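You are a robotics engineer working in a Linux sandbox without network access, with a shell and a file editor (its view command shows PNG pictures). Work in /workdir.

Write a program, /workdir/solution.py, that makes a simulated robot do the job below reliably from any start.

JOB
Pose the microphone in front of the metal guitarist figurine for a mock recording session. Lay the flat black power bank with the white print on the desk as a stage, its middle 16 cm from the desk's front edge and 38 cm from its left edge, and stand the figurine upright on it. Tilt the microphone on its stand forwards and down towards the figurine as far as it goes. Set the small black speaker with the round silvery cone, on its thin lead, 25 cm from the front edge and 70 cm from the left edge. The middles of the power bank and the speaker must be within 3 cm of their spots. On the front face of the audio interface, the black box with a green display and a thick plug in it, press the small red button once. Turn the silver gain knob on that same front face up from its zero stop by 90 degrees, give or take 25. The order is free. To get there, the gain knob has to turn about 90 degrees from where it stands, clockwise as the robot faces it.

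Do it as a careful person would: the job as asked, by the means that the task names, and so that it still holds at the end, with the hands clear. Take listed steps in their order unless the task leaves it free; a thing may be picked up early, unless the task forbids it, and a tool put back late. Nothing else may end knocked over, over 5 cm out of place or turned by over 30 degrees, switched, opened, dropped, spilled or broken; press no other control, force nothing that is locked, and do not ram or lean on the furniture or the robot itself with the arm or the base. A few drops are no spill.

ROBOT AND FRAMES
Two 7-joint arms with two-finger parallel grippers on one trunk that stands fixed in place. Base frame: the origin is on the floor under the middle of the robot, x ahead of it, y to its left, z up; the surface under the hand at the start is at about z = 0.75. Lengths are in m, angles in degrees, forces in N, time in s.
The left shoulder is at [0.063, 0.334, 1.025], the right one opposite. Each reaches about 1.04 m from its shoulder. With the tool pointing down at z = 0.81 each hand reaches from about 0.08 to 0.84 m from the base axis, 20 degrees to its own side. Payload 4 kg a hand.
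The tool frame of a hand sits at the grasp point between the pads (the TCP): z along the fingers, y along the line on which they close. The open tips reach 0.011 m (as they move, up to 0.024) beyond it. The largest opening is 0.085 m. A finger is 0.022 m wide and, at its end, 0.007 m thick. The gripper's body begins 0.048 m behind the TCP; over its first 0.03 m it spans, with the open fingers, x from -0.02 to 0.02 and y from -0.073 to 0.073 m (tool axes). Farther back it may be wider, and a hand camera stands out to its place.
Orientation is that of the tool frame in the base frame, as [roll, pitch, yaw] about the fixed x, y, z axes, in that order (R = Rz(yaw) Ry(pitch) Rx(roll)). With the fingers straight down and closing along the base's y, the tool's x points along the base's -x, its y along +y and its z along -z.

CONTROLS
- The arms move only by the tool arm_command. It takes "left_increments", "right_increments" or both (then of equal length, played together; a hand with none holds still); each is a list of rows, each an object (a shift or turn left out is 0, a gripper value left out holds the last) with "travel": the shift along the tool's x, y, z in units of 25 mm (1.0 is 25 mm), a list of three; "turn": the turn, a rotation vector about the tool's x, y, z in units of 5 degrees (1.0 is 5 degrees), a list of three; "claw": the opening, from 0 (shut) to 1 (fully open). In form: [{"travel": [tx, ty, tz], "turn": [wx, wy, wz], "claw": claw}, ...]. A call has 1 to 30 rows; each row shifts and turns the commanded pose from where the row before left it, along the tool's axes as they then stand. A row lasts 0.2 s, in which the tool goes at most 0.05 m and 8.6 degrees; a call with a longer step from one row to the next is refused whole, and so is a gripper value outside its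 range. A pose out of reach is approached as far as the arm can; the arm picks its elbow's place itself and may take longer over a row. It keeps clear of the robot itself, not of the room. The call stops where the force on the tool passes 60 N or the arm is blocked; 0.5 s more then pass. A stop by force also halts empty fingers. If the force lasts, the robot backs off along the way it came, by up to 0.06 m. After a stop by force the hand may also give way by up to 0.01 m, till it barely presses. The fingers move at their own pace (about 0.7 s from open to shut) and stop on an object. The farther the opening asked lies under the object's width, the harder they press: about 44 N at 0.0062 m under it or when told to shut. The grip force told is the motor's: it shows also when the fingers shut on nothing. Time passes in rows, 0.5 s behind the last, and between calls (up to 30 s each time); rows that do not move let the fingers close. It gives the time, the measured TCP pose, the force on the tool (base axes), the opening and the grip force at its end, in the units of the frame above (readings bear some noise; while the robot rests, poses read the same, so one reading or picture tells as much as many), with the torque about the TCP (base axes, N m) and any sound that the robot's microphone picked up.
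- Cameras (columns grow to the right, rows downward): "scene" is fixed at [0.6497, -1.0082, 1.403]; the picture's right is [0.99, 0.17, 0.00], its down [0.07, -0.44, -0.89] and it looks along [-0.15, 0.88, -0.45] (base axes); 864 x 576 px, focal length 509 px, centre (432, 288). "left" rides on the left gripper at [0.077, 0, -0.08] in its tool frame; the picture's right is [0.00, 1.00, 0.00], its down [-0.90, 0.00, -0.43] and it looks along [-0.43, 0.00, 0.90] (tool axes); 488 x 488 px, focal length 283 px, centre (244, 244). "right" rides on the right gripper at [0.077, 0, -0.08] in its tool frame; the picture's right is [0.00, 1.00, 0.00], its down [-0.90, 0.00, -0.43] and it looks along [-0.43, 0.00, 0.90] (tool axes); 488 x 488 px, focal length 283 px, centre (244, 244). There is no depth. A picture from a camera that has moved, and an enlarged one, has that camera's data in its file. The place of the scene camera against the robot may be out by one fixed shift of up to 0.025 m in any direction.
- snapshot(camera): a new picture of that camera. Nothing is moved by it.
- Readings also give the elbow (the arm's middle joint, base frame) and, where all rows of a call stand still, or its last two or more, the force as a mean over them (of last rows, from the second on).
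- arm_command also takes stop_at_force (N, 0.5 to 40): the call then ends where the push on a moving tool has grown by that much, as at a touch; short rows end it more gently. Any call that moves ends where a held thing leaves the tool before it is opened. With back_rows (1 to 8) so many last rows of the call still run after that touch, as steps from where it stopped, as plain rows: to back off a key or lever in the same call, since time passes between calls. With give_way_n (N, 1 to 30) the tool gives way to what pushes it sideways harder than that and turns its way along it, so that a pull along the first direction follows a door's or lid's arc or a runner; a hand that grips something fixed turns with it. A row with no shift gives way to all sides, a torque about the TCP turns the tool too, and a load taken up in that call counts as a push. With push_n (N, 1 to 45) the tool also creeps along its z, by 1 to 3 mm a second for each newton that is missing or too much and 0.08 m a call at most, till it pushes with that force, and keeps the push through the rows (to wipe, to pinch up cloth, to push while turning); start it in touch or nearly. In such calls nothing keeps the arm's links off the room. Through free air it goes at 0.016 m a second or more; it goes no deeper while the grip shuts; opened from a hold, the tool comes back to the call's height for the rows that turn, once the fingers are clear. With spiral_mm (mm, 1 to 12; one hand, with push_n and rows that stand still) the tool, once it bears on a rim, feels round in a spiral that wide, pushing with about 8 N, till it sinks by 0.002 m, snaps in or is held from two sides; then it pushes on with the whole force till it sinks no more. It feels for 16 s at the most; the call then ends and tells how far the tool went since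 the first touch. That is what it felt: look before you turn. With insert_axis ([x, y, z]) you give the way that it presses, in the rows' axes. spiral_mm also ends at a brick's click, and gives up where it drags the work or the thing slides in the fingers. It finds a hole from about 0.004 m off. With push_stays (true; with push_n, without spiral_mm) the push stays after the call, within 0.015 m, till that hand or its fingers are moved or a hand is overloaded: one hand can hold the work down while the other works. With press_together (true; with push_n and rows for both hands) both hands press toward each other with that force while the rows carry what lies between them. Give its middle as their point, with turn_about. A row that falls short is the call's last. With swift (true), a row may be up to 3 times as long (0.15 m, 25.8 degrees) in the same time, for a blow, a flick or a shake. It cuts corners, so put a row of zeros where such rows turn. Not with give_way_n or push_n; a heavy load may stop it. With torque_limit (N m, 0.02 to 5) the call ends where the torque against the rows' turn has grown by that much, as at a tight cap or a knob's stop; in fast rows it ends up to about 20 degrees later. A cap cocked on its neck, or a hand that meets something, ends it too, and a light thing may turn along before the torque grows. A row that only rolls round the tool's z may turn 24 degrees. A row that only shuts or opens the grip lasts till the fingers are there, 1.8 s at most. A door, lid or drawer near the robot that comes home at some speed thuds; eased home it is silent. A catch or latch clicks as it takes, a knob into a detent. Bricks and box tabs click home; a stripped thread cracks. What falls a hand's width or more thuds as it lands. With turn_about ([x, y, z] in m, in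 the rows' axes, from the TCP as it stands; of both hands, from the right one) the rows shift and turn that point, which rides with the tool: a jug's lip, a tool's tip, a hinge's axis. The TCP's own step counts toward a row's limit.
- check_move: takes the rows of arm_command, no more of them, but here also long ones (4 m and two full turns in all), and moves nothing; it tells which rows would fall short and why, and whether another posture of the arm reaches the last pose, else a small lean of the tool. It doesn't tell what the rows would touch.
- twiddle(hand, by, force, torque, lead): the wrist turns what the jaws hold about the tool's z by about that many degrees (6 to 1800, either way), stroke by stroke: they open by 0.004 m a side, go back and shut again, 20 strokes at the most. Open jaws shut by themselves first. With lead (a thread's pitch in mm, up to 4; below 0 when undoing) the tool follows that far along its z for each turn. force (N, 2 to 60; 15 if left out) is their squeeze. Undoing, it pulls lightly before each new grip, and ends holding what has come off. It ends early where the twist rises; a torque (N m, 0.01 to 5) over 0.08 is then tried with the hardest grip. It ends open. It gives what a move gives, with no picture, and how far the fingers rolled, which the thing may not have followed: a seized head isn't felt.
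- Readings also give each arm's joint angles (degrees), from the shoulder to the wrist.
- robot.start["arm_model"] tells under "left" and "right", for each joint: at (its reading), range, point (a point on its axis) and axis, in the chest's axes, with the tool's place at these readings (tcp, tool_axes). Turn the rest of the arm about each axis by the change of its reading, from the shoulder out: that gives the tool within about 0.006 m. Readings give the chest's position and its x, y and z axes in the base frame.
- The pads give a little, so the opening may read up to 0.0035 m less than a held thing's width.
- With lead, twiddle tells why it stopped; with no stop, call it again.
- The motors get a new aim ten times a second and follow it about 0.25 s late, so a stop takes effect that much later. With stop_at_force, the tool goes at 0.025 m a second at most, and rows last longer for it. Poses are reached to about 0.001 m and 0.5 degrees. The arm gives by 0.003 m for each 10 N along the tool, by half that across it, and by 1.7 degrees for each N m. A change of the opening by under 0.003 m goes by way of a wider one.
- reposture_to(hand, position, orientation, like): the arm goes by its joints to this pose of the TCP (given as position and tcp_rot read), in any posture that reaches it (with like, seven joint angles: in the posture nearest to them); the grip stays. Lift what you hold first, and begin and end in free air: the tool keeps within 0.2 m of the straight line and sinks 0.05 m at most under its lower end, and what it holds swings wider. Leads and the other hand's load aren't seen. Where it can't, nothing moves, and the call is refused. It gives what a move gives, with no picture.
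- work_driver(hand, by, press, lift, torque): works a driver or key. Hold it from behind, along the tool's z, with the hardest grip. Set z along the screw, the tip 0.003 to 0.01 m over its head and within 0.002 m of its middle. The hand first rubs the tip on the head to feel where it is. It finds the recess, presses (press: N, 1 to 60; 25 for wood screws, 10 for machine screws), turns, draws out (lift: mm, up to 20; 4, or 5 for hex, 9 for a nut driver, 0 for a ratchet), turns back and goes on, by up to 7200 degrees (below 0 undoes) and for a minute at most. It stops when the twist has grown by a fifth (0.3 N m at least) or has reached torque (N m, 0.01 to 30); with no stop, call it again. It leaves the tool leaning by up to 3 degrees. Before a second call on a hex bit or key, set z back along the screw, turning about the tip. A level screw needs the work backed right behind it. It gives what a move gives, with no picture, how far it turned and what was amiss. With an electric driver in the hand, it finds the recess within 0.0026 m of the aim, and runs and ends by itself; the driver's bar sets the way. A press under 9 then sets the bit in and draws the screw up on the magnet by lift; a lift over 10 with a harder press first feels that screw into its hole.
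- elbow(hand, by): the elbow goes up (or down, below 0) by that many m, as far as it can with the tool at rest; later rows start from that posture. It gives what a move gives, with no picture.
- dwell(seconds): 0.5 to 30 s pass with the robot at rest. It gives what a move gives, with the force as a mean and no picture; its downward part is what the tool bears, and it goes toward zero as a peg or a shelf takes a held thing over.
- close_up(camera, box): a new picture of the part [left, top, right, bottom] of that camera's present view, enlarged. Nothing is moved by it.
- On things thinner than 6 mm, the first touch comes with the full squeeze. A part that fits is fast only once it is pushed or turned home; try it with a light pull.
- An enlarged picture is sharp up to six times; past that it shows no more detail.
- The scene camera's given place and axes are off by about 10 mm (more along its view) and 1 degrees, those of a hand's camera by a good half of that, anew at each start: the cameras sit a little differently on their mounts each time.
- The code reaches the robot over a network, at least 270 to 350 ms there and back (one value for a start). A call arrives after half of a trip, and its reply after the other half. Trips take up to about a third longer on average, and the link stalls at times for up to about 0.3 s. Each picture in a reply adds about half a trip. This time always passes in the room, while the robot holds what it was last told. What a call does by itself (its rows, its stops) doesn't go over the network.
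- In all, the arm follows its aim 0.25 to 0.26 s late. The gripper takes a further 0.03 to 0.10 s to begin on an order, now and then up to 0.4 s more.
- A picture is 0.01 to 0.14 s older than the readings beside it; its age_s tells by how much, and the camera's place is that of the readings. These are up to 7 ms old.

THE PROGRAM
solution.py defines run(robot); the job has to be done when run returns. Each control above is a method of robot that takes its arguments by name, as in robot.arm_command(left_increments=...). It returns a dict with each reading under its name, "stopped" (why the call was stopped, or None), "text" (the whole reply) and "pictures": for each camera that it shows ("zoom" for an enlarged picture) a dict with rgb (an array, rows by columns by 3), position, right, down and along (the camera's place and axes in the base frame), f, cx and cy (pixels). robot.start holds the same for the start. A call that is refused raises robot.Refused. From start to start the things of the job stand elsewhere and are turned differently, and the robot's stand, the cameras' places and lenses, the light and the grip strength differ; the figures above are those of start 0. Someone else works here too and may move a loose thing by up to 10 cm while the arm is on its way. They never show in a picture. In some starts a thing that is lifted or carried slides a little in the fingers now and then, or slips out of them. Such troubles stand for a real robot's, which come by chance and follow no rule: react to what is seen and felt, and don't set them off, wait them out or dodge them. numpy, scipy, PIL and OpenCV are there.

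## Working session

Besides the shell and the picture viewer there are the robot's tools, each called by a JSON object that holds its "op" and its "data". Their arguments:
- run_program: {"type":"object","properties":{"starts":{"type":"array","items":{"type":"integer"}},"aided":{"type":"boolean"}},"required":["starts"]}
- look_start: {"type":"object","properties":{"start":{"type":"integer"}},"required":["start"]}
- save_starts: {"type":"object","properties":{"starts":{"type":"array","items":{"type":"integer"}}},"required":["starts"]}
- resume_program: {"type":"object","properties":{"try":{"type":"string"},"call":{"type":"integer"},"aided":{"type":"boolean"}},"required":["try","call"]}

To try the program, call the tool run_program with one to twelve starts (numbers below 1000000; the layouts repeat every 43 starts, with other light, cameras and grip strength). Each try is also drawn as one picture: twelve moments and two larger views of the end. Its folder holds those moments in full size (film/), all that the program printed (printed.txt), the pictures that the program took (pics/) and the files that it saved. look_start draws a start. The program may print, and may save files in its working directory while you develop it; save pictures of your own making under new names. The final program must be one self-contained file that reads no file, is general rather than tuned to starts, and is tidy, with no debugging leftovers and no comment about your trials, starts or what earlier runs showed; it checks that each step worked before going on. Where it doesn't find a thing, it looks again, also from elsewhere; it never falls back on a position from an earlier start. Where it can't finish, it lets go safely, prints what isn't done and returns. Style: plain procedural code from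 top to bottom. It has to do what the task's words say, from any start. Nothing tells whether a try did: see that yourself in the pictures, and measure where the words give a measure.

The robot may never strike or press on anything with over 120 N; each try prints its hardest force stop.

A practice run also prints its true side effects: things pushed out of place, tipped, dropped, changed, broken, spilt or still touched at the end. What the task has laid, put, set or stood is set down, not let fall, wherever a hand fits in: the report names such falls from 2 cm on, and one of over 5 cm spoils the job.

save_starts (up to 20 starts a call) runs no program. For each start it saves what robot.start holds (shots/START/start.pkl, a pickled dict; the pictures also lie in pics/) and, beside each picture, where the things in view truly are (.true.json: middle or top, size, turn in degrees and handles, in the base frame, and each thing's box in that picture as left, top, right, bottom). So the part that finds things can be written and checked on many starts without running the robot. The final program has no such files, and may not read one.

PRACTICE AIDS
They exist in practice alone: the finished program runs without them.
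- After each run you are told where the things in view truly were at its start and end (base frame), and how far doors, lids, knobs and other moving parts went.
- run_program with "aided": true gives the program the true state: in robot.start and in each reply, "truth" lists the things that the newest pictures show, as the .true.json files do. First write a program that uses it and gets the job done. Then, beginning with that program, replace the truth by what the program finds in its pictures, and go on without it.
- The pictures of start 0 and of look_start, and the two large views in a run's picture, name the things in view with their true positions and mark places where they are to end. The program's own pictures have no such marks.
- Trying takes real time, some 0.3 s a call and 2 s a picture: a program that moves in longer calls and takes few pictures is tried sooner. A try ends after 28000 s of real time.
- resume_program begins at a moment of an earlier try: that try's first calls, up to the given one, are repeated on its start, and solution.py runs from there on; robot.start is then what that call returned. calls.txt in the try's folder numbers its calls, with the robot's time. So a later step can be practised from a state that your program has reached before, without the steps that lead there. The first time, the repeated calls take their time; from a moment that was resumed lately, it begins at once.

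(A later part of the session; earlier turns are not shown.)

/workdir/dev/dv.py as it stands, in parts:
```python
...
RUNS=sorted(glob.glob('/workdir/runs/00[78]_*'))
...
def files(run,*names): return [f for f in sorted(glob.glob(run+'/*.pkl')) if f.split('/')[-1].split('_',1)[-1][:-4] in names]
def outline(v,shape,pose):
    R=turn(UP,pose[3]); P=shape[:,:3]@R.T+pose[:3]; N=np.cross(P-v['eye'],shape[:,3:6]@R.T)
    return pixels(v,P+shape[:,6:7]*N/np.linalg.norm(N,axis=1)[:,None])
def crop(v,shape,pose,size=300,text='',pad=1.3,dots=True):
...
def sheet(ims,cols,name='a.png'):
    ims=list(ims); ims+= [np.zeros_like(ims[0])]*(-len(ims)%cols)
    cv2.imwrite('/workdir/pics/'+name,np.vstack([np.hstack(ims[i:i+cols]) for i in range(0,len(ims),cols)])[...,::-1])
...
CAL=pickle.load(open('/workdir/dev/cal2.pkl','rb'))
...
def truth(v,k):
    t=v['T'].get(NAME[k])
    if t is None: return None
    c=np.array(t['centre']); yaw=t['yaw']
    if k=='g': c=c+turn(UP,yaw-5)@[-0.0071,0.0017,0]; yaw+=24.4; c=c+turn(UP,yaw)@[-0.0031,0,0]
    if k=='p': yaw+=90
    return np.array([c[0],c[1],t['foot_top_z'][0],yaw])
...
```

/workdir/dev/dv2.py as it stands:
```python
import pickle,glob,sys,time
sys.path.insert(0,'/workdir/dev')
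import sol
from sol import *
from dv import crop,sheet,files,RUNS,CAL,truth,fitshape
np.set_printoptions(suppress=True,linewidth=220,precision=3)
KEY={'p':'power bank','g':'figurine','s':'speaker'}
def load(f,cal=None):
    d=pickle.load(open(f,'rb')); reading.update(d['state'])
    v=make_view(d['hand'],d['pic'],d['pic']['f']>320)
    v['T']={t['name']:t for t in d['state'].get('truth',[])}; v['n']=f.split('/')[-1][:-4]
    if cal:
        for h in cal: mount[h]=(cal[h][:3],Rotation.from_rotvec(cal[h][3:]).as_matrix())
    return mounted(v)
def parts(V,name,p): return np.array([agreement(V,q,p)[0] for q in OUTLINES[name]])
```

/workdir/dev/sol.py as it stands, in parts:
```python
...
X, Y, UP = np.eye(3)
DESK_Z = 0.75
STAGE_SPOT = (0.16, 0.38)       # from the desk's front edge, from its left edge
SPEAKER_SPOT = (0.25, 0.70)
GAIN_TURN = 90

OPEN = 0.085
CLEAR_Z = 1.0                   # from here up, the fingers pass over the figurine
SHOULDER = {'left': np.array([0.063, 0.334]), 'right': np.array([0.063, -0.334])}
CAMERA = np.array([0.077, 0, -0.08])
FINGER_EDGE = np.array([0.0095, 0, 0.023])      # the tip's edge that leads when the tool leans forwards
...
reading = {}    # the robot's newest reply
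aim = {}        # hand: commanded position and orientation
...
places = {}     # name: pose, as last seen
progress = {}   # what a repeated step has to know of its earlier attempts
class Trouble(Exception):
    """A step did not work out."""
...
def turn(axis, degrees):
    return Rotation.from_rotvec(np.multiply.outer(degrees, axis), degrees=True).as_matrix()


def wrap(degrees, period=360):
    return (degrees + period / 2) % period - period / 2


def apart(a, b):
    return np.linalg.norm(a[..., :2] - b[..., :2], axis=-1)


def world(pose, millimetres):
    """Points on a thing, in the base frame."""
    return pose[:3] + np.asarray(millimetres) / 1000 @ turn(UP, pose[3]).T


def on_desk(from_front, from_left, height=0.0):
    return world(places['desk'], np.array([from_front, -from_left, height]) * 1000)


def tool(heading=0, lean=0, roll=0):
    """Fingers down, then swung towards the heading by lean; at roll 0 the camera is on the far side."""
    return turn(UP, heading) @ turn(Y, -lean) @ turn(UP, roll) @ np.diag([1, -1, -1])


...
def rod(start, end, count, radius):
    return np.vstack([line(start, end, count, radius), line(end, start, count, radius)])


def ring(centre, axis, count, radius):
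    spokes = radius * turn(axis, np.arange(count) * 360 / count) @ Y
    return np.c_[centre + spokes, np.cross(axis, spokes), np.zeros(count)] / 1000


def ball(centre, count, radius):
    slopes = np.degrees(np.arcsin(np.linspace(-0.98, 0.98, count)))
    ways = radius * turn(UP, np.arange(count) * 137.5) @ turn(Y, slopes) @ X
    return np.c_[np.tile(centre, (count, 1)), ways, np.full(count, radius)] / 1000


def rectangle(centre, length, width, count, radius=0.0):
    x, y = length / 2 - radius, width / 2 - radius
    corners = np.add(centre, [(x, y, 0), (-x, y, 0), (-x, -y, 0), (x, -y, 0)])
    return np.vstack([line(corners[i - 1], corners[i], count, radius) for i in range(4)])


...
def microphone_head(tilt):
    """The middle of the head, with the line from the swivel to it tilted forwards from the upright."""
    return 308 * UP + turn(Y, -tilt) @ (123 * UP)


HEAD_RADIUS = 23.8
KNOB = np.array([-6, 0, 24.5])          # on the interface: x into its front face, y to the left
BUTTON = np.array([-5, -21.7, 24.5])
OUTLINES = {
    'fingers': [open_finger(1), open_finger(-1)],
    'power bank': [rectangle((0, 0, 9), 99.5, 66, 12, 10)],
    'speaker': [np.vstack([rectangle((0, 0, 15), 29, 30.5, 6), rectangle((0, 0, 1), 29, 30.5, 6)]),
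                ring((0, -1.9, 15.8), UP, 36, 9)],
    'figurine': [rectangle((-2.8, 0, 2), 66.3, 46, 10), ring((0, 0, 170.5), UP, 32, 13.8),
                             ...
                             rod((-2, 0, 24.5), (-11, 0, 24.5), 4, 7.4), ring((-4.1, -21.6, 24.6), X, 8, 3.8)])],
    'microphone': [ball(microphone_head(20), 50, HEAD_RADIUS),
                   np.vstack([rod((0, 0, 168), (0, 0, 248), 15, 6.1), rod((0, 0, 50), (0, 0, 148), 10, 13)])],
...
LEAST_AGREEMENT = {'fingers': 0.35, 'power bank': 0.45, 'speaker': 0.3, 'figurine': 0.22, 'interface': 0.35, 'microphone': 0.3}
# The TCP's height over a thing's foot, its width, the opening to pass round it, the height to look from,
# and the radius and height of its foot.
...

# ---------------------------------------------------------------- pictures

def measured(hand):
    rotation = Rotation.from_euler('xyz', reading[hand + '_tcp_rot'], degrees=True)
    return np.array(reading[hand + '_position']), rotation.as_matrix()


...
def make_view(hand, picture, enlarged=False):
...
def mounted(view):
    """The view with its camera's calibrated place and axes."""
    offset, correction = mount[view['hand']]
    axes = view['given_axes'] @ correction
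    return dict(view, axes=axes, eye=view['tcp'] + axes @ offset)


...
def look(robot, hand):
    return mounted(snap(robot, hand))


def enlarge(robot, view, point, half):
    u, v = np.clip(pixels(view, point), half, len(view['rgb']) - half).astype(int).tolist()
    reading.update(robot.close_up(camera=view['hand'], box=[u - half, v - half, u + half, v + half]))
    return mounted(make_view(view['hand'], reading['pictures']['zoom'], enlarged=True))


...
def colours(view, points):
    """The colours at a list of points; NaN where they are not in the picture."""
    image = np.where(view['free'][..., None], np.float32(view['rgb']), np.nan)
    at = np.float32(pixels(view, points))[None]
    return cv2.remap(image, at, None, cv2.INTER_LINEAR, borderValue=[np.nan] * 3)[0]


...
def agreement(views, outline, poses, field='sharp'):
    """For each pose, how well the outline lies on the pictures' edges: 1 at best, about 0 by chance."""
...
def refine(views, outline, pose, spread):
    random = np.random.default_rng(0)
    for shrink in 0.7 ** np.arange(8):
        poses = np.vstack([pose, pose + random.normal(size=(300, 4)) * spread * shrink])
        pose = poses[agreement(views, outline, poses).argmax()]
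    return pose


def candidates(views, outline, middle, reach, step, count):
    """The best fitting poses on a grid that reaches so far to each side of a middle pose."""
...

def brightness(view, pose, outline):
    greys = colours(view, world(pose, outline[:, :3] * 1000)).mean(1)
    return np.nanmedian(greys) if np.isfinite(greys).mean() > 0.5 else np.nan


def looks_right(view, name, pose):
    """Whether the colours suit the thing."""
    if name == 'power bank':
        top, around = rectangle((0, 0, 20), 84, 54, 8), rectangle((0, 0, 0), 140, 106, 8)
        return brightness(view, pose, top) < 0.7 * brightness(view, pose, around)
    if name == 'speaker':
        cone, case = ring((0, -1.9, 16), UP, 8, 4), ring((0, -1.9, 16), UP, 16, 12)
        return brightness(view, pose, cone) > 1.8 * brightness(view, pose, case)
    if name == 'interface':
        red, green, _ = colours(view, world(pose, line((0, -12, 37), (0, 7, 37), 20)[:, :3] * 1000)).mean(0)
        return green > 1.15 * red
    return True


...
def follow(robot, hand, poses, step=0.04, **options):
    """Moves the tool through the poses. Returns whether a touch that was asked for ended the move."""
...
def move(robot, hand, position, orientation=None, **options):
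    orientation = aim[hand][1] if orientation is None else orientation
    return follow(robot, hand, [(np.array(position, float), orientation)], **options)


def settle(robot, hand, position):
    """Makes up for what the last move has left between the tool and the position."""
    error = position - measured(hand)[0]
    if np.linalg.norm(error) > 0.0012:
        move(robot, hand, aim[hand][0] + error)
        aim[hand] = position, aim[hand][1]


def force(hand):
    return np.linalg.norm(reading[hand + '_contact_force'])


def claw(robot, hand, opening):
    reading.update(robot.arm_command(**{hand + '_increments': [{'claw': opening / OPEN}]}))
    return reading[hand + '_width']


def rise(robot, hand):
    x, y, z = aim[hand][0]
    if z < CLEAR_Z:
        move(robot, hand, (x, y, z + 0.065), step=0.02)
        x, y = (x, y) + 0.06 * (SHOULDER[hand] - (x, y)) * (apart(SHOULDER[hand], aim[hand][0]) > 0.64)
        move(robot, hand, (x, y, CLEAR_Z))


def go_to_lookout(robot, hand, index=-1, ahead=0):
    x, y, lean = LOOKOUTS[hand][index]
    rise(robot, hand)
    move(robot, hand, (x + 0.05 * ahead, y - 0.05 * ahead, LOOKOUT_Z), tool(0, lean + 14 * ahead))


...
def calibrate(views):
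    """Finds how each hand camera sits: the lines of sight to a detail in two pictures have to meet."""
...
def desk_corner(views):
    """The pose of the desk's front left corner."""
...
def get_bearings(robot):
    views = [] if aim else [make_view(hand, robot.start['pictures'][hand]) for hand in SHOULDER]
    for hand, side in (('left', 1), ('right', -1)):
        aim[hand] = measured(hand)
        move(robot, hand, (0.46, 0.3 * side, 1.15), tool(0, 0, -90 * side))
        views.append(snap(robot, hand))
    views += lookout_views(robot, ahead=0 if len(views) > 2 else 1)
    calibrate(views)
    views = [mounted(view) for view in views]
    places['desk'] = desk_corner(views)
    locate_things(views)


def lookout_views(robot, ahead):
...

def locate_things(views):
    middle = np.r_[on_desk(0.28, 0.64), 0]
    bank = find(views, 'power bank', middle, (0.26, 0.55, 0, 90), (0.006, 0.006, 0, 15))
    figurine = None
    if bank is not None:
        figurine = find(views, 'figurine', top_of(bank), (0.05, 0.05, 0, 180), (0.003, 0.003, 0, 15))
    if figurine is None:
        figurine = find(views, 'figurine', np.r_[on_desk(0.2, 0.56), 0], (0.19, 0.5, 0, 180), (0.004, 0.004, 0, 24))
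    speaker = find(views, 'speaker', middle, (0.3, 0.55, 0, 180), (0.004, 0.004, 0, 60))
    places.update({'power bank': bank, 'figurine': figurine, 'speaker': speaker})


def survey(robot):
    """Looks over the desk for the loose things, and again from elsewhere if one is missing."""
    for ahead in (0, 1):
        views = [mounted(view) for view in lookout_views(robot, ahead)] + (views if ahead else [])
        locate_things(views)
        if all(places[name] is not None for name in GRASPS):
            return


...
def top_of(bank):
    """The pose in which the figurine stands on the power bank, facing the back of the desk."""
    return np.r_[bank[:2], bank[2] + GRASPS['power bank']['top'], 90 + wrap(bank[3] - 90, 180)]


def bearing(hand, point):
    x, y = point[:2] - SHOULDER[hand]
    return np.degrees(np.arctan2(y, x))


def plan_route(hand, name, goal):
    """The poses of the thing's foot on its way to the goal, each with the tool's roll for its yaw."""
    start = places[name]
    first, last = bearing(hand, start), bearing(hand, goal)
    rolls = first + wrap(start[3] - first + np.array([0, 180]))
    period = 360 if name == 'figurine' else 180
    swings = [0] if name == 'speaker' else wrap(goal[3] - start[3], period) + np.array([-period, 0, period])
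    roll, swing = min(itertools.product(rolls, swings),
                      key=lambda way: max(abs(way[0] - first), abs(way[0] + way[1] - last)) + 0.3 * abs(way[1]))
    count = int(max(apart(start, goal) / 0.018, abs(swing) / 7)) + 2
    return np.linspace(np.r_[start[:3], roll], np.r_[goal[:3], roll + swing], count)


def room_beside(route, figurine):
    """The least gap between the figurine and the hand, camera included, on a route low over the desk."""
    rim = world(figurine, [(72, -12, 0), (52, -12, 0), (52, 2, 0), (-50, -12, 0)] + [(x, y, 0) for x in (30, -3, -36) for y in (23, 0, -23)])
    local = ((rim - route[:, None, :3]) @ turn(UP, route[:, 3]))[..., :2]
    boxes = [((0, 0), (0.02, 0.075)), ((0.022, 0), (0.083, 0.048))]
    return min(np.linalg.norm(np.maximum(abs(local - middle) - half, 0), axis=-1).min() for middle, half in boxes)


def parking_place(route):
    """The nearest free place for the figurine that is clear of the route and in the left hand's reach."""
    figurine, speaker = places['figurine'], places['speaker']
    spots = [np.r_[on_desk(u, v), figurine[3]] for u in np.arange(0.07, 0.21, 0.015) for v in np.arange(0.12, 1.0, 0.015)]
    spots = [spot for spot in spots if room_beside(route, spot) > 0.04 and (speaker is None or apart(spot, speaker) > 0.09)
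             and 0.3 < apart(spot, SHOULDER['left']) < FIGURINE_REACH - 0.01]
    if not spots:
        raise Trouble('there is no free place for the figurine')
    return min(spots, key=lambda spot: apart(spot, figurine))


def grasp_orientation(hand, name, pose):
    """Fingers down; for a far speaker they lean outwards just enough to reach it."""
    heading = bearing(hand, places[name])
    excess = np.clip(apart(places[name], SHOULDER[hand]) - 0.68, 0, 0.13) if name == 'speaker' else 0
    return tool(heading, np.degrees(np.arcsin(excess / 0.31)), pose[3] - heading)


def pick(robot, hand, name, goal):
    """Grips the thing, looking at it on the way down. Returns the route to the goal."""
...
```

```bash
cd /workdir; cp dev/sol.py dev/sol_old.py; python3 - <<'EOF'
s=open('dev/sol.py').read()
i=s.index("def plan_route(")
s=s[:i]+'''def plan_route(hand, name, goal):
    """The poses of the thing's foot on its way to the goal, each with the tool's roll for its yaw."""
    start = places[name]
    first, last = bearing(hand, start), bearing(hand, goal)
    rolls = first + wrap(start[3] - first + np.array([0, 180]))
    period = 360 if name == 'figurine' else 180
    swings = [0] if name == 'speaker' else wrap(goal[3] - start[3], period) + np.array([-period, 0, period])
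    roll, swing = min(itertools.product(rolls, swings),
                      key=lambda way: max(abs(way[0] - first), abs(way[0] + way[1] - last)) + 0.3 * abs(way[1]))
    count = int(max(apart(start, goal) / 0.018, abs(swing) / 7)) + 2
    return np.linspace(np.r_[start[:3], roll], np.r_[goal[:3], roll + swing], count)


def room_beside(route, figurine):
    """The least gap between the figurine and the hand, camera included, on a route low over the desk."""
    limbs = [(72, -12, 0), (52, -12, 0), (52, 2, 0), (-50, -12, 0)]
    rim = world(figurine, limbs + [(x, y, 0) for x in (30, -3, -36) for y in (23, 0, -23)])
    local = ((rim - route[:, None, :3]) @ turn(UP, route[:, 3]))[..., :2]
    boxes = [((0, 0), (0.02, 0.075)), ((0.022, 0), (0.083, 0.048))]
    return min(np.linalg.norm(np.maximum(abs(local - middle) - half, 0), axis=-1).min() for middle, half in boxes)


def parking_place(route):
    """The nearest free place for the figurine that is clear of the route and in the left hand's reach."""
    figurine, speaker = places['figurine'], places['speaker']
    spots = [np.r_[on_desk(u, v), figurine[3]] for u in np.arange(0.07, 0.21, 0.015) for v in np.arange(0.12, 1, 0.015)]
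    spots = [spot for spot in spots if 0.3 < apart(spot, SHOULDER['left']) < REACH - 0.01
             and room_beside(route, spot) > 0.04 and (speaker is None or apart(spot, speaker) > 0.09)]
    if not spots:
        raise Trouble('there is no free place for the figurine')
    return min(spots, key=lambda spot: apart(spot, figurine))


def grasp_pose(hand, name, pose, height):
    """Fingers down over a pose of a route; they lean outwards just enough to reach a far thing."""
    heading = bearing(hand, places[name])
    excess = np.clip(apart(places[name], SHOULDER[hand]) - 0.68, 0, 0.13)
    return pose[:3] + height * UP, tool(heading, np.degrees(np.arcsin(excess / 0.31)), pose[3] - heading)


def check_place(robot, hand, name):
    """Takes a close look at a thing, which has to be about where it was last seen."""
    seen = find([look(robot, hand)], name, places[name], (0.06, 0.06, 0, 180), (0.002, 0.002, 0, 10))
    if seen is None or apart(seen, places[name]) > 0.012:
        raise Trouble(f'the {name} is not where it was')
    places[name] = seen


def pick(robot, hand, name, pose):
    """Grips the thing at the first pose of a route. Returns that pose as it was seen on the way down."""
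    grasp = GRASPS[name]
    follow(robot, hand, [(above(hand, pose), tool(0, 0, pose[3] * part)) for part in (0.5, 1)])
    for height in (grasp['view'], grasp['height'] + 0.035):
        move(robot, hand, *grasp_pose(hand, name, pose, height), step=0.03)
        check_place(robot, hand, name)
        pose = np.r_[places[name][:3], pose[3] + wrap(places[name][3] - pose[3], 180)]
    claw(robot, hand, grasp['opening'])
    move(robot, hand, *grasp_pose(hand, name, pose, height))
    if move(robot, hand, *grasp_pose(hand, name, pose, grasp['height']), step=0.005, stop_at_force=6):
        raise Trouble(f'the fingers met something beside the {name}')
    settle(robot, hand)
    if abs(claw(robot, hand, 0) - grasp['width']) > 0.004:
        raise Trouble(f'the {name} is not between the fingers')
    return pose


def set_down(robot, hand, name):
    """Lowers what the hand still holds until it touches."""
    if reading[hand + '_width'] > 0.01:
        x, y, _ = aim[hand][0]
        move(robot, hand, (x, y, DESK_Z + GRASPS[name]['height'] - 0.005), step=0.002, stop_at_force=4)


def bring(robot, hand, name, route):
    """Takes the held thing along the route, low over the desk, or back if the stage has gone from under it."""
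    grasp = GRASPS[name]
    poses = [grasp_pose(hand, name, pose, DESK_Z - pose[2] + grasp['height'] + grasp['lift']) for pose in route]
    try:
        move(robot, hand, *poses[0], step=0.01)
        if reading[hand + '_width'] < 0.01:
            raise Trouble(f'the {name} slipped out')
        follow(robot, hand, poses[1:])
        if route[-1, 2] > DESK_Z + 0.01:
            try:
                check_place(robot, hand, 'power bank')
            except Trouble:
                follow(robot, hand, poses[::-1])
                raise
        move(robot, hand, *poses[-1])
        settle(robot, hand)
    finally:
        set_down(robot, hand, name)


def carry(robot, name, goal):
    """Moves a thing to its goal, or half way if no one hand reaches both. The figurine makes way if need be."""
    start = places[name]
    hand = min(SHOULDER, key=lambda hand: max(apart(start, SHOULDER[hand]), apart(goal, SHOULDER[hand])))
    if name != 'speaker' and max(apart(start, SHOULDER[hand]), apart(goal, SHOULDER[hand])) > REACH:
        hand = min(SHOULDER, key=lambda hand: apart(start, SHOULDER[hand]))
        goal = np.r_[(start[:2] + goal[:2]) / 2, DESK_Z, start[3]]
    route = plan_route(hand, name, goal)
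    if name != 'figurine' and places['figurine'] is not None and room_beside(route, places['figurine']) < 0.02:
        return carry(robot, 'figurine', parking_place(route))
    try:
        start = pick(robot, hand, name, route[0])
        bring(robot, hand, name, np.linspace(start, route[-1], len(route)))
    finally:
        claw(robot, hand, GRASPS[name]['opening'])
        rise(robot, hand)
        claw(robot, hand, OPEN)
        move(robot, hand, aim[hand][0], tool(0, 0, route[-1, 3] / 2))


def misplaced():
    """The loose things that were not seen at their goals, each with its goal."""
    bank = places['power bank']
    goals = {'power bank': np.r_[on_desk(*STAGE_SPOT), 90], 'figurine': None,
             'speaker': np.r_[on_desk(*SPEAKER_SPOT), 0]}
    if bank is not None and apart(bank, goals['power bank']) < TOLERANCE:
        goals['figurine'] = top_of(bank)
    return {name: goal for name, goal in goals.items()
            if goal is None or places[name] is None or np.linalg.norm((places[name] - goal)[:3]) > TOLERANCE}


def arrange_things(robot):
    for _ in range(6):
        survey(robot)
        jobs = [(name, goal) for name, goal in misplaced().items() if goal is not None and places[name] is not None]
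        if not jobs:
            break
        carry(robot, *jobs[0])
    if misplaced():
        raise Trouble('not seen in place: ' + ', '.join(misplaced()))


# ---------------------------------------------------------------- audio interface

def at_panel(point, back=0.0, twist=0.0):
    """The tool pose with the fingers' leading edge at a point of the interface, twisted about the knob's axis."""
    pose = places['interface']
    inward, knob = turn(UP, pose[3]) @ X, world(pose, KNOB)
    orientation, spin = tool(pose[3], 47), turn(inward, twist)
    return knob + spin @ (world(pose, point) - knob - orientation @ FINGER_EDGE) - back * inward, spin @ orientation


def look_at_panel(robot, half, reach):
    view = look(robot, 'right')
    views = [enlarge(robot, view, world(places['interface'], (20, 3, 35)), half)]
    pose = find(views, 'interface', places['interface'], (reach, reach, 0, 12), (0.002, 0.002, 0, 3))
    if pose is None:
        raise Trouble('the interface is not where it was')
    places['interface'] = pose
    return view


def approach_panel(robot):
    """Finds the interface and brings the right hand in front of its knob."""
    rise(robot, 'right')
    views = []
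    for from_left in (0.72, 0.9, 0.6):
        move(robot, 'right', on_desk(0.38, from_left, 0.3), tool(0, 34))
        views.append(look(robot, 'right'))
        pose = find(views, 'interface', np.r_[on_desk(0.58, 0.7), 0], (0.25, 0.4, 0, 48), (0.005, 0.005, 0, 8))
        if pose is not None:
            break
    else:
        raise Trouble('the interface is not in sight')
    places['interface'] = pose
    move(robot, 'right', world(pose, KNOB + (-130, 0, 100)), tool(pose[3], 50))
    look_at_panel(robot, 120, 0.11)
    claw(robot, 'right', 0.024)
    move(robot, 'right', *at_panel(KNOB + 10 * UP, 0.04), step=0.02)
    return look_at_panel(robot, 160, 0.02)


def leave_panel(robot):
    position, orientation = aim['right']
    if position[2] < CLEAR_Z:
        move(robot, 'right', position - 0.04 * orientation[:, 2], step=0.01)
        move(robot, 'right', position - 0.2 * orientation[:, 2] + 0.1 * UP)
    claw(robot, 'right', OPEN)
    go_to_lookout(robot, 'right')


def pointer_angle(robot, view):
    """Where the white line on the knob points, clockwise from straight up."""
    pose, middle = places['interface'], KNOB - 7.2 * X
    view = enlarge(robot, view, world(pose, middle), 60)
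    angles = np.arange(0, 360, 2)
    shifts = list(itertools.product([0], np.arange(-1.5, 1.6, 0.5), np.arange(-1.5, 1.6, 0.5)))
    poses = np.c_[world(pose, shifts), np.full(len(shifts), pose[3])]
    scores = [agreement([view], rod(middle + 2.3 * way, middle + 6.3 * way, 8, 0.6), poses, 'soft').max()
              for way in turn(X, angles) @ UP]
    return angles[np.argmax(scores)]


def twist_knob(robot, degrees):
    """Turns the knob in short strokes, as the desk leaves the hand little room to swing."""
    grip = KNOB + (1, 0, 2)
    strokes = int(np.ceil(abs(degrees) / 31))
    twists = 10 + np.linspace(-0.5, 0.5, 7) * degrees / strokes
    move(robot, 'right', *at_panel(grip, 0.015, twists[0]), step=0.01)
    settle(robot, 'right')
    if move(robot, 'right', *at_panel(grip, 0, twists[0]), step=0.003, stop_at_force=4):
        raise Trouble('the fingers met something beside the knob')
    for _ in range(strokes):
        settle(robot, 'right')
        try:
            if abs(claw(robot, 'right', 0.012) - 0.015) > 0.002:
                raise Trouble('the knob is not between the fingers')
            follow(robot, 'right', [at_panel(grip, 0, twist) for twist in twists[1:]])
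        finally:
            claw(robot, 'right', 0.023)
        follow(robot, 'right', [at_panel(grip, 0, twist) for twist in twists[-2::-1]])
    move(robot, 'right', *at_panel(KNOB + 10 * UP, 0.04), step=0.01)


def turn_gain_up(robot):
    try:
        view = approach_panel(robot)
        for _ in range(4):
            pointer = pointer_angle(robot, view)
            missing = wrap(progress.setdefault('zero', pointer) + GAIN_TURN - pointer)
            if abs(missing) < 12:
                return
            twist_knob(robot, missing)
            view = look_at_panel(robot, 160, 0.02)
        raise Trouble('the knob does not follow the fingers')
    finally:
        leave_panel(robot)


def button_glow(robot, view):
    pose = places['interface']
    view = enlarge(robot, view, world(pose, BUTTON), 60)
    return brightness(view, pose, ring(BUTTON + X, X, 12, 1.5))


def press_button(robot):
    try:
        view = approach_panel(robot)
        dark = progress.setdefault('dark', button_glow(robot, view))
        claw(robot, 'right', 0)
        move(robot, 'right', *at_panel(BUTTON, 0.005), step=0.01)
        settle(robot, 'right')
        follow(robot, 'right', [at_panel(BUTTON, -0.0035), at_panel(BUTTON, -0.0035), at_panel(BUTTON, 0.01)], step=0.005)
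        move(robot, 'right', *at_panel(KNOB + 10 * UP, 0.04), step=0.01)
        button_glow(robot, look_at_panel(robot, 160, 0.02))
    finally:
        leave_panel(robot)


# ---------------------------------------------------------------- microphone

def at_head(tilt, back=0.0):
    """The tool pose in which the upper of the open fingers lies on the microphone's head."""
    pose = places['microphone']
    orientation = tool(pose[3], 39 + 0.3 * tilt, -90)
    return world(pose, microphone_head(tilt)) + orientation @ (0, 0.019, 0.01 - back), orientation


def locate_microphone(robot):
    views = []
    for from_left in (0.58, 0.42, 0.7):
        move(robot, 'left', on_desk(0.3, from_left, 0.43), tool(0, 50, -90))
        views.append(look(robot, 'left'))
        pose = find(views, 'microphone', np.r_[on_desk(0.55, 0.42), 0], (0.17, 0.3, 0, 60), (0.003, 0.003, 0, 10))
        if pose is not None and len(views) > 1:
            break
    else:
        raise Trouble('the microphone is not in sight')
    move(robot, 'left', world(pose, microphone_head(RAISED)) + (-0.08, 0.08, 0.07), tool(-20, 45))
    views.append(look(robot, 'left'))
    pose = find(views, 'microphone', pose, (0.03, 0.03, 0, 30), (0.002, 0.002, 0, 3))
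    if pose is None:
        raise Trouble('the microphone is not where it was')
    places['microphone'] = pose


def head_tilt(robot):
    """Looks at the microphone from just outside its swing."""
    move(robot, 'left', *at_head(40, 0.12))
    views, tilts = [look(robot, 'left')], np.arange(0, 90)
    scores = [agreement(views, ball(microphone_head(tilt), 50, HEAD_RADIUS), places['microphone'], 'soft')[0]
              for tilt in tilts]
    if max(scores) < 0.15:
        raise Trouble("the microphone's head is not in sight")
    return tilts[np.argmax(scores)]


def push_head_down(robot, start):
    """Draws the head along its arc until it stays behind while the force grows."""
    tilt = start - 8
    move(robot, 'left', *at_head(tilt, 0.09))
    try:
        move(robot, 'left', *at_head(tilt), step=0.02)
        for tilt in range(start, LOWERED + 25, 2):
            before = measured('left')[0]
            move(robot, 'left', *at_head(tilt), step=0.006)
            stalled = np.linalg.norm(measured('left')[0] - before) < 0.0015
            if force('left') > (33 if stalled else 42):
                return
        raise Trouble('the microphone did not come to a stop')
    finally:
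        tilt = min(tilt, LOWERED) - 8
        follow(robot, 'left', [at_head(tilt), at_head(tilt, 0.09)], step=0.015)


def tilt_microphone(robot):
    try:
        rise(robot, 'left')
        if 'microphone' not in places:
            locate_microphone(robot)
        push_head_down(robot, head_tilt(robot))
        if head_tilt(robot) < LOWERED - 4:
            raise Trouble('the microphone is not all the way down')
    finally:
        go_to_lookout(robot, 'left', 0)
        go_to_lookout(robot, 'left')


# ---------------------------------------------------------------- the job

def attempt(robot, step):
    """Tries a step up to four times. Returns what went wrong the last time, or None once it has worked."""
    for _ in range(4):
        try:
            return step(robot)
        except (Trouble, robot.Refused) as error:
            trouble = f"{step.__name__.replace('_', ' ')}: {error}"
            print('Trouble in', trouble)
    return trouble


def run(robot):
    for record in (reading, aim, mount, places, progress):
        record.clear()
    reading.update(robot.start)
    if attempt(robot, get_bearings):
        print('Not done: the whole job, for the desk was not found.')
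        return
    steps = (arrange_things, turn_gain_up, press_button, tilt_microphone, arrange_things)
    troubles = {step: attempt(robot, step) for step in steps}
    for trouble in filter(None, troubles.values()):
        print('Not done:', trouble)
    if not any(troubles.values()):
        print('The job is done.')
'''
s=s.replace('''def settle(robot, hand, position):
    """Makes up for what the last move has left between the tool and the position."""
    error = position - measured(hand)[0]
    if np.linalg.norm(error) > 0.0012:
        move(robot, hand, aim[hand][0] + error)
        aim[hand] = position, aim[hand][1]
''','''def settle(robot, hand):
    """Makes up for what the last move has left between the tool and its aim."""
    position, orientation = aim[hand]
    if np.linalg.norm(position - measured(hand)[0]) > 0.0012:
        aim[hand] = measured(hand)[0], orientation
        move(robot, hand, position)
''')
i=s.index("def rise("); j=s.index("def go_to_lookout")
s=s[:i]+'''def above(hand, point):
    """The nearest place over a point that the hand reaches at the clear height."""
    way = point[:2] - SHOULDER[hand]
    return np.r_[SHOULDER[hand] + way * min(1, REACH / np.linalg.norm(way)), CLEAR_Z]


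def rise(robot, hand):
    position = aim[hand][0]
    if position[2] < CLEAR_Z - 0.005:
        move(robot, hand, position + min(0.065, CLEAR_Z - position[2]) * UP, step=0.02)
        move(robot, hand, above(hand, position))


'''+s[j:]
s=s.replace('''GAIN_TURN = 90
''','''TOLERANCE = 0.016
GAIN_TURN = 90
RAISED, LOWERED = 20, 65        # the microphone's tilt from the upright at its two stops
''')
s=s.replace('''SHOULDER = {''','''REACH = 0.655                   # from the shoulder, at that height with the fingers down
SHOULDER = {''')
s=s.replace("microphone_head(20)","microphone_head(RAISED)")
i=s.index("# The TCP's height over a thing's foot"); j=s.index("# ---------------------------------------------------------------- pictures")
s=s[:i]+'''BANK_THICKNESS = 0.02
# The TCP's height over a thing's foot to grip it and to look at it, its width, the opening to pass round it,
# and how high over the desk it is carried.
GRASPS = {'power bank': dict(height=0.021, view=0.25, width=0.066, opening=OPEN, lift=0.015),
          'figurine': dict(height=0.166, view=0.25, width=0.0275, opening=0.07, lift=0.038),
          'speaker': dict(height=0.027, view=0.14, width=0.031, opening=0.052, lift=0.015)}


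'''+s[j:]
s=s.replace("GRASPS['power bank']['top']","BANK_THICKNESS")
s=s.replace('''    places['desk'] = desk_corner(views)
    locate_things(views)
''','''    places['desk'] = desk_corner(views)
''')
open('dev/sol.py','w').write(s)
EOF
cat > dev/debug.py <<'EOF'


# ================= development wrapper =================
import inspect, pickle, time
_run, _find = run, find
_log = open('log.txt', 'w')
_n = [0, 0]
def L(*a): print(*a, file=_log, flush=True)
def _who(): return '/'.join([f.function for f in inspect.stack(0)[2:] if f.function in globals() and f.function not in ('run', 'attempt', 'move', 'follow', 'snap', 'look')][:2][::-1])
def _brief(r):
    out = []
    for t in r.get('truth', []):
        if t['name'] in ('power bank', 'guitarist figurine', 'small speaker'): out.append(f"{t['name'][0]}{t['centre']}{t['yaw']:.0f}/{t['tilt']}".replace(' ', ''))
        if t['name'] in ('microphone', 'gain knob', 'phantom power button'): out.append(f"{t['name'][:2]}{t['now']}")
    return ' '.join(out)
def find(views, name, middle, reach, step, *a, **k):
    t = time.time(); p = _find(views, name, middle, reach, step, *a, **k)
    L('   FIND', name, len(views), None if p is None else (p.round(4).tolist(), [round(float(agreement(views, q, p)[0]), 2) for q in OUTLINES[name]]), '%.1fs' % (time.time() - t))
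    return p
def _traced(f):
    def g(*a, **k):
        r = f(*a, **k); L('   ', f.__name__.upper(), np.round(r, 4).tolist() if r is not None else r); return r
    g.__name__ = f.__name__
    return g
for _f in ('pointer_angle', 'button_glow', 'button_is_lit', 'head_tilt', 'desk_corner', 'parking_place'):
    if _f in globals(): globals()[_f] = _traced(globals()[_f])
class _Robot:
    def __init__(s, r): s.r = r; s.start = r.start; s.Refused = r.Refused; s.last = ''
    def __getattr__(s, name):
        def call(**k):
            r = getattr(s.r, name)(**k); _n[0] += 1
            h = k.get('camera') or k.get('hand') or ('left' if 'left_increments' in k else 'right')
            if name in ('snapshot', 'close_up'):
                fn = '%03d_%s.pkl' % (_n[0], _who().replace('/', '-'))
                pickle.dump(dict(pic=r['pictures']['zoom' if name == 'close_up' else h], hand=h, state={a: b for a, b in r.items() if a != 'pictures'}, places=dict(places), mount=dict(mount)), open(fn, 'wb'))
                L(_n[0], 'PIC', fn)
            else:
                b = _brief(r)
                L(_n[0], f"{r['clock']:.0f}", _who(), h[0], r[h + '_position'], 'F', r[h + '_contact_force'], 'w', r[h + '_width'], 'q', np.round(r[h + '_joint angles']).astype(int).tolist(), 'e', np.round(r[h + '_elbow'], 2).tolist(), b if b != s.last else '', r['stopped'] or '', [l for l in r['text'].split('\n') if not l.startswith(('left', 'right', 'chest', 'clock', 'stopped'))] or '')
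                s.last = b
            return {a: b for a, b in r.items() if a != 'truth'}
        return call
def run(robot):
    for h in SHOULDER:
        if h in robot.start.get('pictures', {}):
            pickle.dump(dict(pic=robot.start['pictures'][h], hand=h, state={a: b for a, b in robot.start.items() if a != 'pictures'}), open('000_start%s.pkl' % h, 'wb'))
    _run(_Robot(robot))
EOF
cat > dev/mk.sh <<'EOF'
cd /workdir; cat dev/sol.py dev/debug.py "$@" > solution.py; python3 -m py_compile solution.py
EOF
cat > dev/h1.py <<'EOF'
from dv2 import *
# whole offline pipeline on the recorded aided pictures
for r in RUNS[int(sys.argv[1])::2]:
    t0=time.time(); V=[]
    for f in files(r,'startleft','startright','survey'):
        d=pickle.load(open(f,'rb')); reading.update(d['state']); V.append(make_view(d['hand'],d['pic'])); V[-1]['T']={t['name']:t for t in d['state']['truth']}
    calibrate(V); V=[mounted(v) for v in V]
    T={}; [T.update(v['T']) for v in V]; top=T['desk front strip']['top']
    try: places['desk']=desk_corner(V)
    except Trouble as e: print(r,e); continue
    out=[r[-8:],'desk',((places['desk']-[top[0]-.145,top[1]+.87,0,0])*[1e3,1e3,0,1]).round(1)[[0,1,3]]]
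    for W in (V[4:],[load(f) for f in files(r,'final')]):
        T={}; [T.update(v['T']) for v in W]
        locate_things(W)
        for k in 'pgs':
            p=places[KEY[k]]
            if p is None: out+=[k,None,parts(W,KEY[k],truth({'T':T},k)).round(2)]; continue
            e=(p-truth({'T':T},k))*[1e3,1e3,1e3,1]
            out+=[k,'%.0f/%.0f'%(np.linalg.norm(e[:3]),wrap(e[3],360 if k=='g' else 180)),parts(W,KEY[k],p).round(2)]
    print(*out,'%.0fs'%(time.time()-t0),flush=True)
EOF
(python3 dev/h1.py 0 > /tmp/a0 2>&1 &  python3 dev/h1.py 1 > /tmp/a1 2>&1; wait); cat /tmp/a0 /tmp/a1
```

```text
7_start4 desk [-0.7 -6.   0.1] p 1/1 [0.8] g 1/0 [0.39 0.32 0.29] s 3/89 [0.29 0.8 ] p 598/8 [0.63] g 21/0 [0.26 0.24 0.21] s 2/-89 [0.38 0.8 ] 14s
8_start1 desk [-0.9 -7.   0. ] p 1/-0 [0.82] g 1/2 [0.25 0.61 0.39] s 1/-87 [0.33 0.77] p 2/1 [0.58] g 1/-0 [0.5  0.35 0.18] s 1/1 [0.45 0.88] 11s
_start15 desk [-1.  -6.   0.1] p 0/-0 [0.75] g 1/0 [0.26 0.37 0.26] s 0/1 [0.39 0.86] p 599/8 [0.56] g None [0.45 0.4  0.09] s 1/-0 [0.38 0.85] 14s
8_start2 desk [-0.5 -6.   0. ] p 1/0 [0.82] g 1/1 [0.38 0.65 0.26] s 1/0 [0.4  0.85] p 2/-1 [0.59] g 1/-0 [0.5  0.49 0.23] s 1/1 [0.4  0.87] 11s
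8_start5 desk [-0.1 -8.   0.1] p 1/0 [0.69] g 1/1 [0.29 0.44 0.29] s 1/-1 [0.43 0.86] p 1/0 [0.57] g 1/1 [0.52 0.47 0.23] s 1/1 [0.44 0.87] 11s
8_start7 desk [-0.6 -8.   0.1] p 0/0 [0.79] g None [0.26 0.34 0.2 ] s 1/0 [0.45 0.85] p 1/-0 [0.54] g 1/0 [0.6  0.5  0.21] s 0/1 [0.45 0.84] 12s
8_start9 desk [-0.4 -5.   0. ] p 0/-0 [0.83] g 1/-1 [0.31 0.53 0.34] s 0/-0 [0.37 0.86] p 592/-82 [0.69] g 23/-0 [0.24 0.21 0.22] s 2/88 [0.32 0.83] 14s
8_start0 desk [ 0.  -7.   0.1] p 1/-0 [0.79] g 1/1 [0.4  0.52 0.4 ] s 3/88 [0.34 0.82] p 803/-84 [0.59] g None [0.46 0.39 0.17] s 1/-89 [0.32 0.81] 13s
_start11 desk [ 0. 11.  0.] p 1/-1 [0.77] g 0/-1 [0.35 0.48 0.36] s 1/-0 [0.43 0.85] p 0/0 [0.53] g 1/0 [0.52 0.53 0.25] s 1/1 [0.46 0.86] 11s
_start18 desk [-0.7 -6.   0.1] p 1/0 [0.73] g 1/0 [0.33 0.47 0.17] s 3/88 [0.3  0.82] p 586/-82 [0.62] g None [0.59 0.46 0.16] s 1/1 [0.4  0.87] 14s
8_start3 desk [-0.4 -6.   0. ] p 0/-0 [0.75] g 0/0 [0.35 0.36 0.27] s 0/1 [0.37 0.87] p 600/8 [0.54] g 20/-2 [0.35 0.16 0.15] s 1/1 [0.37 0.88] 14s
8_start6 desk [-0.5 -7.   0. ] p 1/0 [0.72] g 1/2 [0.25 0.52 0.36] s 2/-89 [0.34 0.83] p 0/-1 [0.64] g 0/-0 [0.52 0.43 0.21] s 2/89 [0.32 0.85] 12s
8_start8 desk [ 0. -7. -0.] p 0/0 [0.82] g 1/1 [0.31 0.45 0.25] s 2/90 [0.32 0.78] p 0/-0 [0.59] g 1/1 [0.59 0.51 0.24] s 1/-0 [0.4  0.84] 12s
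```

```bash
cd /workdir; cat > dev/h2.py <<'EOF'
from dv2 import *
ims=[]
S=np.vstack(OUTLINES['power bank'])
for r in [RUNS[0],RUNS[1],RUNS[-1]]:
    W=[load(f,CAL[r]) for f in files(r,'final')]
    T={}; [T.update(v['T']) for v in W]; top=T['desk front strip']['top']; places['desk']=np.array([top[0]-.145,top[1]+.87,.75,0])
    p=find(W,'power bank',np.r_[on_desk(0.28, 0.64), 0],(0.26, 0.55, 0, 90), (0.006, 0.006, 0, 15))
    print(p, p[:2]-places['desk'][:2])
    ims+=[crop(W[2],S,p,300,'false',2),crop(W[0],S,truth({'T':T},'p'),300,'true final',2,dots=False)]
    W=[load(f,CAL[r]) for f in files(r,'survey')]
    T={}; [T.update(v['T']) for v in W]
    ims+=[crop(W[2],S,truth({'T':T},'p'),300,'true',2,dots=False),crop(W[0],S,truth({'T':T},'p'),300,'true',2,dots=False)]
    v=load(files(r,'phigh')[0],CAL[r]); ims+=[crop(v,S,truth(v,'p'),300,'high',2,dots=False)]
sheet(ims,5)
EOF
python3 dev/h2.py
```

```text
[  0.471   0.239   0.75  -89.036] [ 0.161 -0.381]
[ 0.794 -0.573  0.75   6.215] [ 0.534 -1.093]
[ 0.811 -0.244  0.75   8.313] [ 0.501 -0.864]
```

View /workdir/pics/a.png

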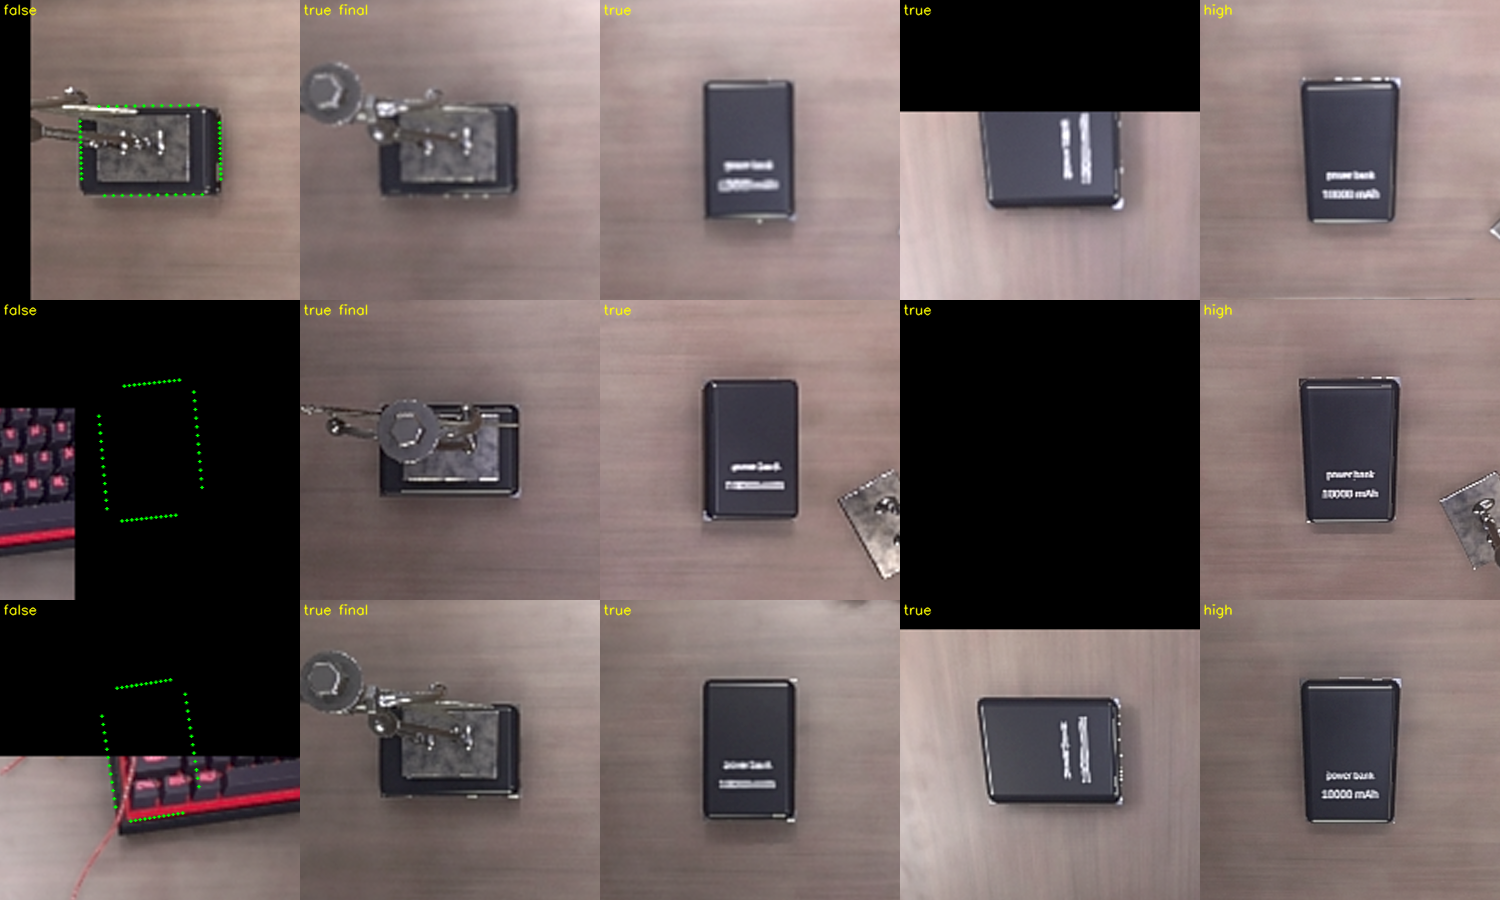

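```bash
cd /workdir; cat > dev/h3.py <<'EOF'
from dv2 import *
S=np.vstack(OUTLINES['power bank'])
def feats(v,p):
    t=colours(v,world(p,rectangle((0,0,20),84,54,8)[:,:3]*1000))[:,0]; a=colours(v,world(p,rectangle((0,0,0),140,106,8)[:,:3]*1000))[:,1]
    if np.isfinite(t).mean()<.5 or np.isfinite(a).mean()<.5: return [9,9]
    return [np.nanmedian(t)/np.nanpercentile(a,30), np.nanmedian(t)/np.nanmedian(a)]
for r in RUNS[int(sys.argv[1])::2]:
    W=[load(f,CAL[r]) for f in files(r,'final')]
    T={}; [T.update(v['T']) for v in W]; top=T['desk front strip']['top']; places['desk']=np.array([top[0]-.145,top[1]+.87,.75,0]); t=truth({'T':T},'p')
    C=[c for c in candidates(W,S,np.r_[on_desk(0.28, 0.64), 0],(0.26, 0.55, 0, 90), (0.006, 0.006, 0, 15),25)]
    rank=[i for i,c in enumerate(C) if apart(c,t)<.005]
    C=[c for c in C if apart(c,t)>.05]
    out=[r[-7:],rank[:1],'false',np.min([feats(v,c) for c in C for v in W],0).round(2),'true',np.min([feats(v,t) for v in W],0).round(2)]
    for n in ('phigh','phover','gheld'):
        v=load(files(r,n)[-1],CAL[r]); t=refine([v],S,truth(v,'p'),[.002,.002,0,2]); out+=[n,np.round(feats(v,t),2),parts([v],'power bank',t).round(2)]
    print(*out)
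EOF
(python3 dev/h3.py 0 > /tmp/a0 2>&1 &  python3 dev/h3.py 1 > /tmp/a1 2>&1; wait); cat /tmp/a0 /tmp/a1
```

```text
_start4 [1] false [1.08 0.96] true [0.34 0.31] phigh [0.36 0.34] [0.79] phover [0.32 0.31] [0.8] gheld [0.51 0.47] [0.56]
_start1 [1] false [0.46 0.41] true [0.28 0.25] phigh [0.35 0.31] [0.88] phover [0.35 0.31] [0.83] gheld [0.41 0.37] [0.59]
start15 [1] false [0.44 0.4 ] true [0.32 0.28] phigh [0.4  0.36] [0.77] phover [0.45 0.43] [0.84] gheld [0.54 0.51] [0.58]
_start2 [1] false [0.69 0.58] true [0.31 0.29] phigh [0.37 0.35] [0.86] phover [0.45 0.4 ] [0.82] gheld [0.53 0.5 ] [0.53]
_start5 [1] false [0.54 0.41] true [0.29 0.26] phigh [0.33 0.31] [0.84] phover [0.29 0.28] [0.79] gheld [0.4  0.36] [0.54]
_start7 [1] false [0.81 0.49] true [0.27 0.24] phigh [0.43 0.39] [0.71] phover [0.31 0.29] [0.83] gheld [0.44 0.39] [0.53]
_start9 [1] false [0.95 0.68] true [0.32 0.28] phigh [0.38 0.32] [0.85] phover [0.32 0.29] [0.82] gheld [0.44 0.38] [0.64]
_start0 [1] false [0.82 0.38] true [0.31 0.29] phigh [0.35 0.34] [0.76] phover [0.31 0.29] [0.81] gheld [0.48 0.45] [0.57]
start11 [1] false [0.56 0.34] true [0.3  0.27] phigh [0.35 0.34] [0.87] phover [0.31 0.29] [0.77] gheld [0.4  0.38] [0.58]
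start18 [3] false [1.03 0.91] true [0.31 0.29] phigh [0.49 0.45] [0.72] phover [0.37 0.34] [0.83] gheld [0.57 0.53] [0.5]
_start3 [1] false [0.53 0.44] true [0.34 0.31] phigh [0.34 0.32] [0.74] phover [0.32 0.3 ] [0.79] gheld [0.5  0.48] [0.44]
_start6 [1] false [0.33 0.31] true [0.3  0.27] phigh [0.4  0.33] [0.77] phover [0.3  0.23] [0.76] gheld [0.45 0.37] [0.59]
_start8 [1] false [0.78 0.6 ] true [0.32 0.28] phigh [0.35 0.34] [0.87] phover [0.31 0.3 ] [0.85] gheld [0.55 0.49] [0.57]
```

```bash
cd /workdir; python3 - <<'EOF'
s=open('dev/sol.py').read()
s=s.replace('''def brightness(view, pose, outline):
    greys = colours(view, world(pose, outline[:, :3] * 1000)).mean(1)
    return np.nanmedian(greys) if np.isfinite(greys).mean() > 0.5 else np.nan
''','''def brightness(view, pose, outline, percentile=50):
    greys = colours(view, world(pose, outline[:, :3] * 1000)).mean(1)
    return np.nanpercentile(greys, percentile) if np.isfinite(greys).mean() > 0.5 else np.nan
''')
s=s.replace("0.7 * brightness(view, pose, around)","0.7 * brightness(view, pose, around, 30)")
i=s.index("def locate_things("); j=s.index("def survey(")
s=s[:i]+'''def locate(views, name):
    """Searches where the thing was left, and then the whole front of the desk."""
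    areas = [(np.r_[on_desk(0.28, 0.64), 0], (0.28, 0.55))]
    if places.get(name) is not None:
        areas.insert(0, (np.r_[places[name][:2], DESK_Z, places[name][3]], (0.12, 0.12)))
    if name == 'figurine' and places['power bank'] is not None:
        areas.insert(0, (top_of(places['power bank']), (0.05, 0.05)))
    for middle, reach in areas:
        pose = find(views, name, middle, (*reach, 0, 180), SEARCH_STEPS[name])
        if pose is not None:
            return pose
    return None


'''+s[j:]
s=s.replace('''    for ahead in (0, 1):
        views = [mounted(view) for view in lookout_views(robot, ahead)] + (views if ahead else [])
        locate_things(views)
''','''    views, missing = [], list(GRASPS)
    for ahead in (0, 1):
        views += [mounted(view) for view in lookout_views(robot, ahead)]
        for name in missing:
            places[name] = locate(views, name)
''').replace('''        if all(places[name] is not None for name in GRASPS):
            return
''','''        missing = [name for name in missing if places[name] is None]
        if not missing:
            return
''')
s=s.replace('''BANK_THICKNESS = 0.02
''','''SEARCH_STEPS = {'power bank': (0.006, 0.006, 0, 15), 'figurine': (0.004, 0.004, 0, 15), 'speaker': (0.004, 0.004, 0, 60)}
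BANK_THICKNESS = 0.02
''')
s=s.replace('''def plan_route(hand, name, goal):''','''def plan_route(hand, name, goal, roll=None):''')
s=s.replace('''    rolls = first + wrap(start[3] - first + np.array([0, 180]))''','''    rolls = first + wrap(start[3] - first + np.array([0, 180])) if roll is None else [roll]''')
s=s.replace('''Returns that pose as it was seen on the way down."""''','''Returns the tool's roll, as set by looks on the way down."""''')
s=s.replace('''is not between the fingers')
    return pose
''','''is not between the fingers')
    return pose[3]
''')
s=s.replace('''        start = pick(robot, hand, name, route[0])
        bring(robot, hand, name, np.linspace(start, route[-1], len(route)))
''','''        roll = pick(robot, hand, name, route[0])
        bring(robot, hand, name, plan_route(hand, name, goal, roll))
''')
s=s.replace('''        move(robot, hand, aim[hand][0], tool(0, 0, route[-1, 3] / 2))
''','''        move(robot, hand, aim[hand][0], tool(bearing(hand, aim[hand][0])))
''')
s=s.replace('''    follow(robot, hand, [(above(hand, pose), tool(0, 0, pose[3] * part)) for part in (0.5, 1)])
''','''    move(robot, hand, above(hand, pose), tool((bearing(hand, pose) + pose[3]) / 2))
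''')
s=s.replace('''    if reading[hand + '_width'] > 0.01:
        x, y, _ = aim[hand][0]
''','''    x, y, _ = aim[hand][0]
    places[name] = np.r_[x, y, places[name][2:]]
    if reading[hand + '_width'] > 0.01:
''')
open('dev/sol.py','w').write(s)
EOF
sh dev/mk.sh; sed -n '/^def survey/,/^def top_of/p' dev/sol.py
```

```text
def survey(robot):
    """Looks over the desk for the loose things, and again from elsewhere if one is missing."""
    views, missing = [], list(GRASPS)
    for ahead in (0, 1):
        views += [mounted(view) for view in lookout_views(robot, ahead)]
        for name in missing:
            places[name] = locate(views, name)
        missing = [name for name in missing if places[name] is None]
        if not missing:
            return


# ---------------------------------------------------------------- power bank, figurine and speaker

def top_of(bank):
```

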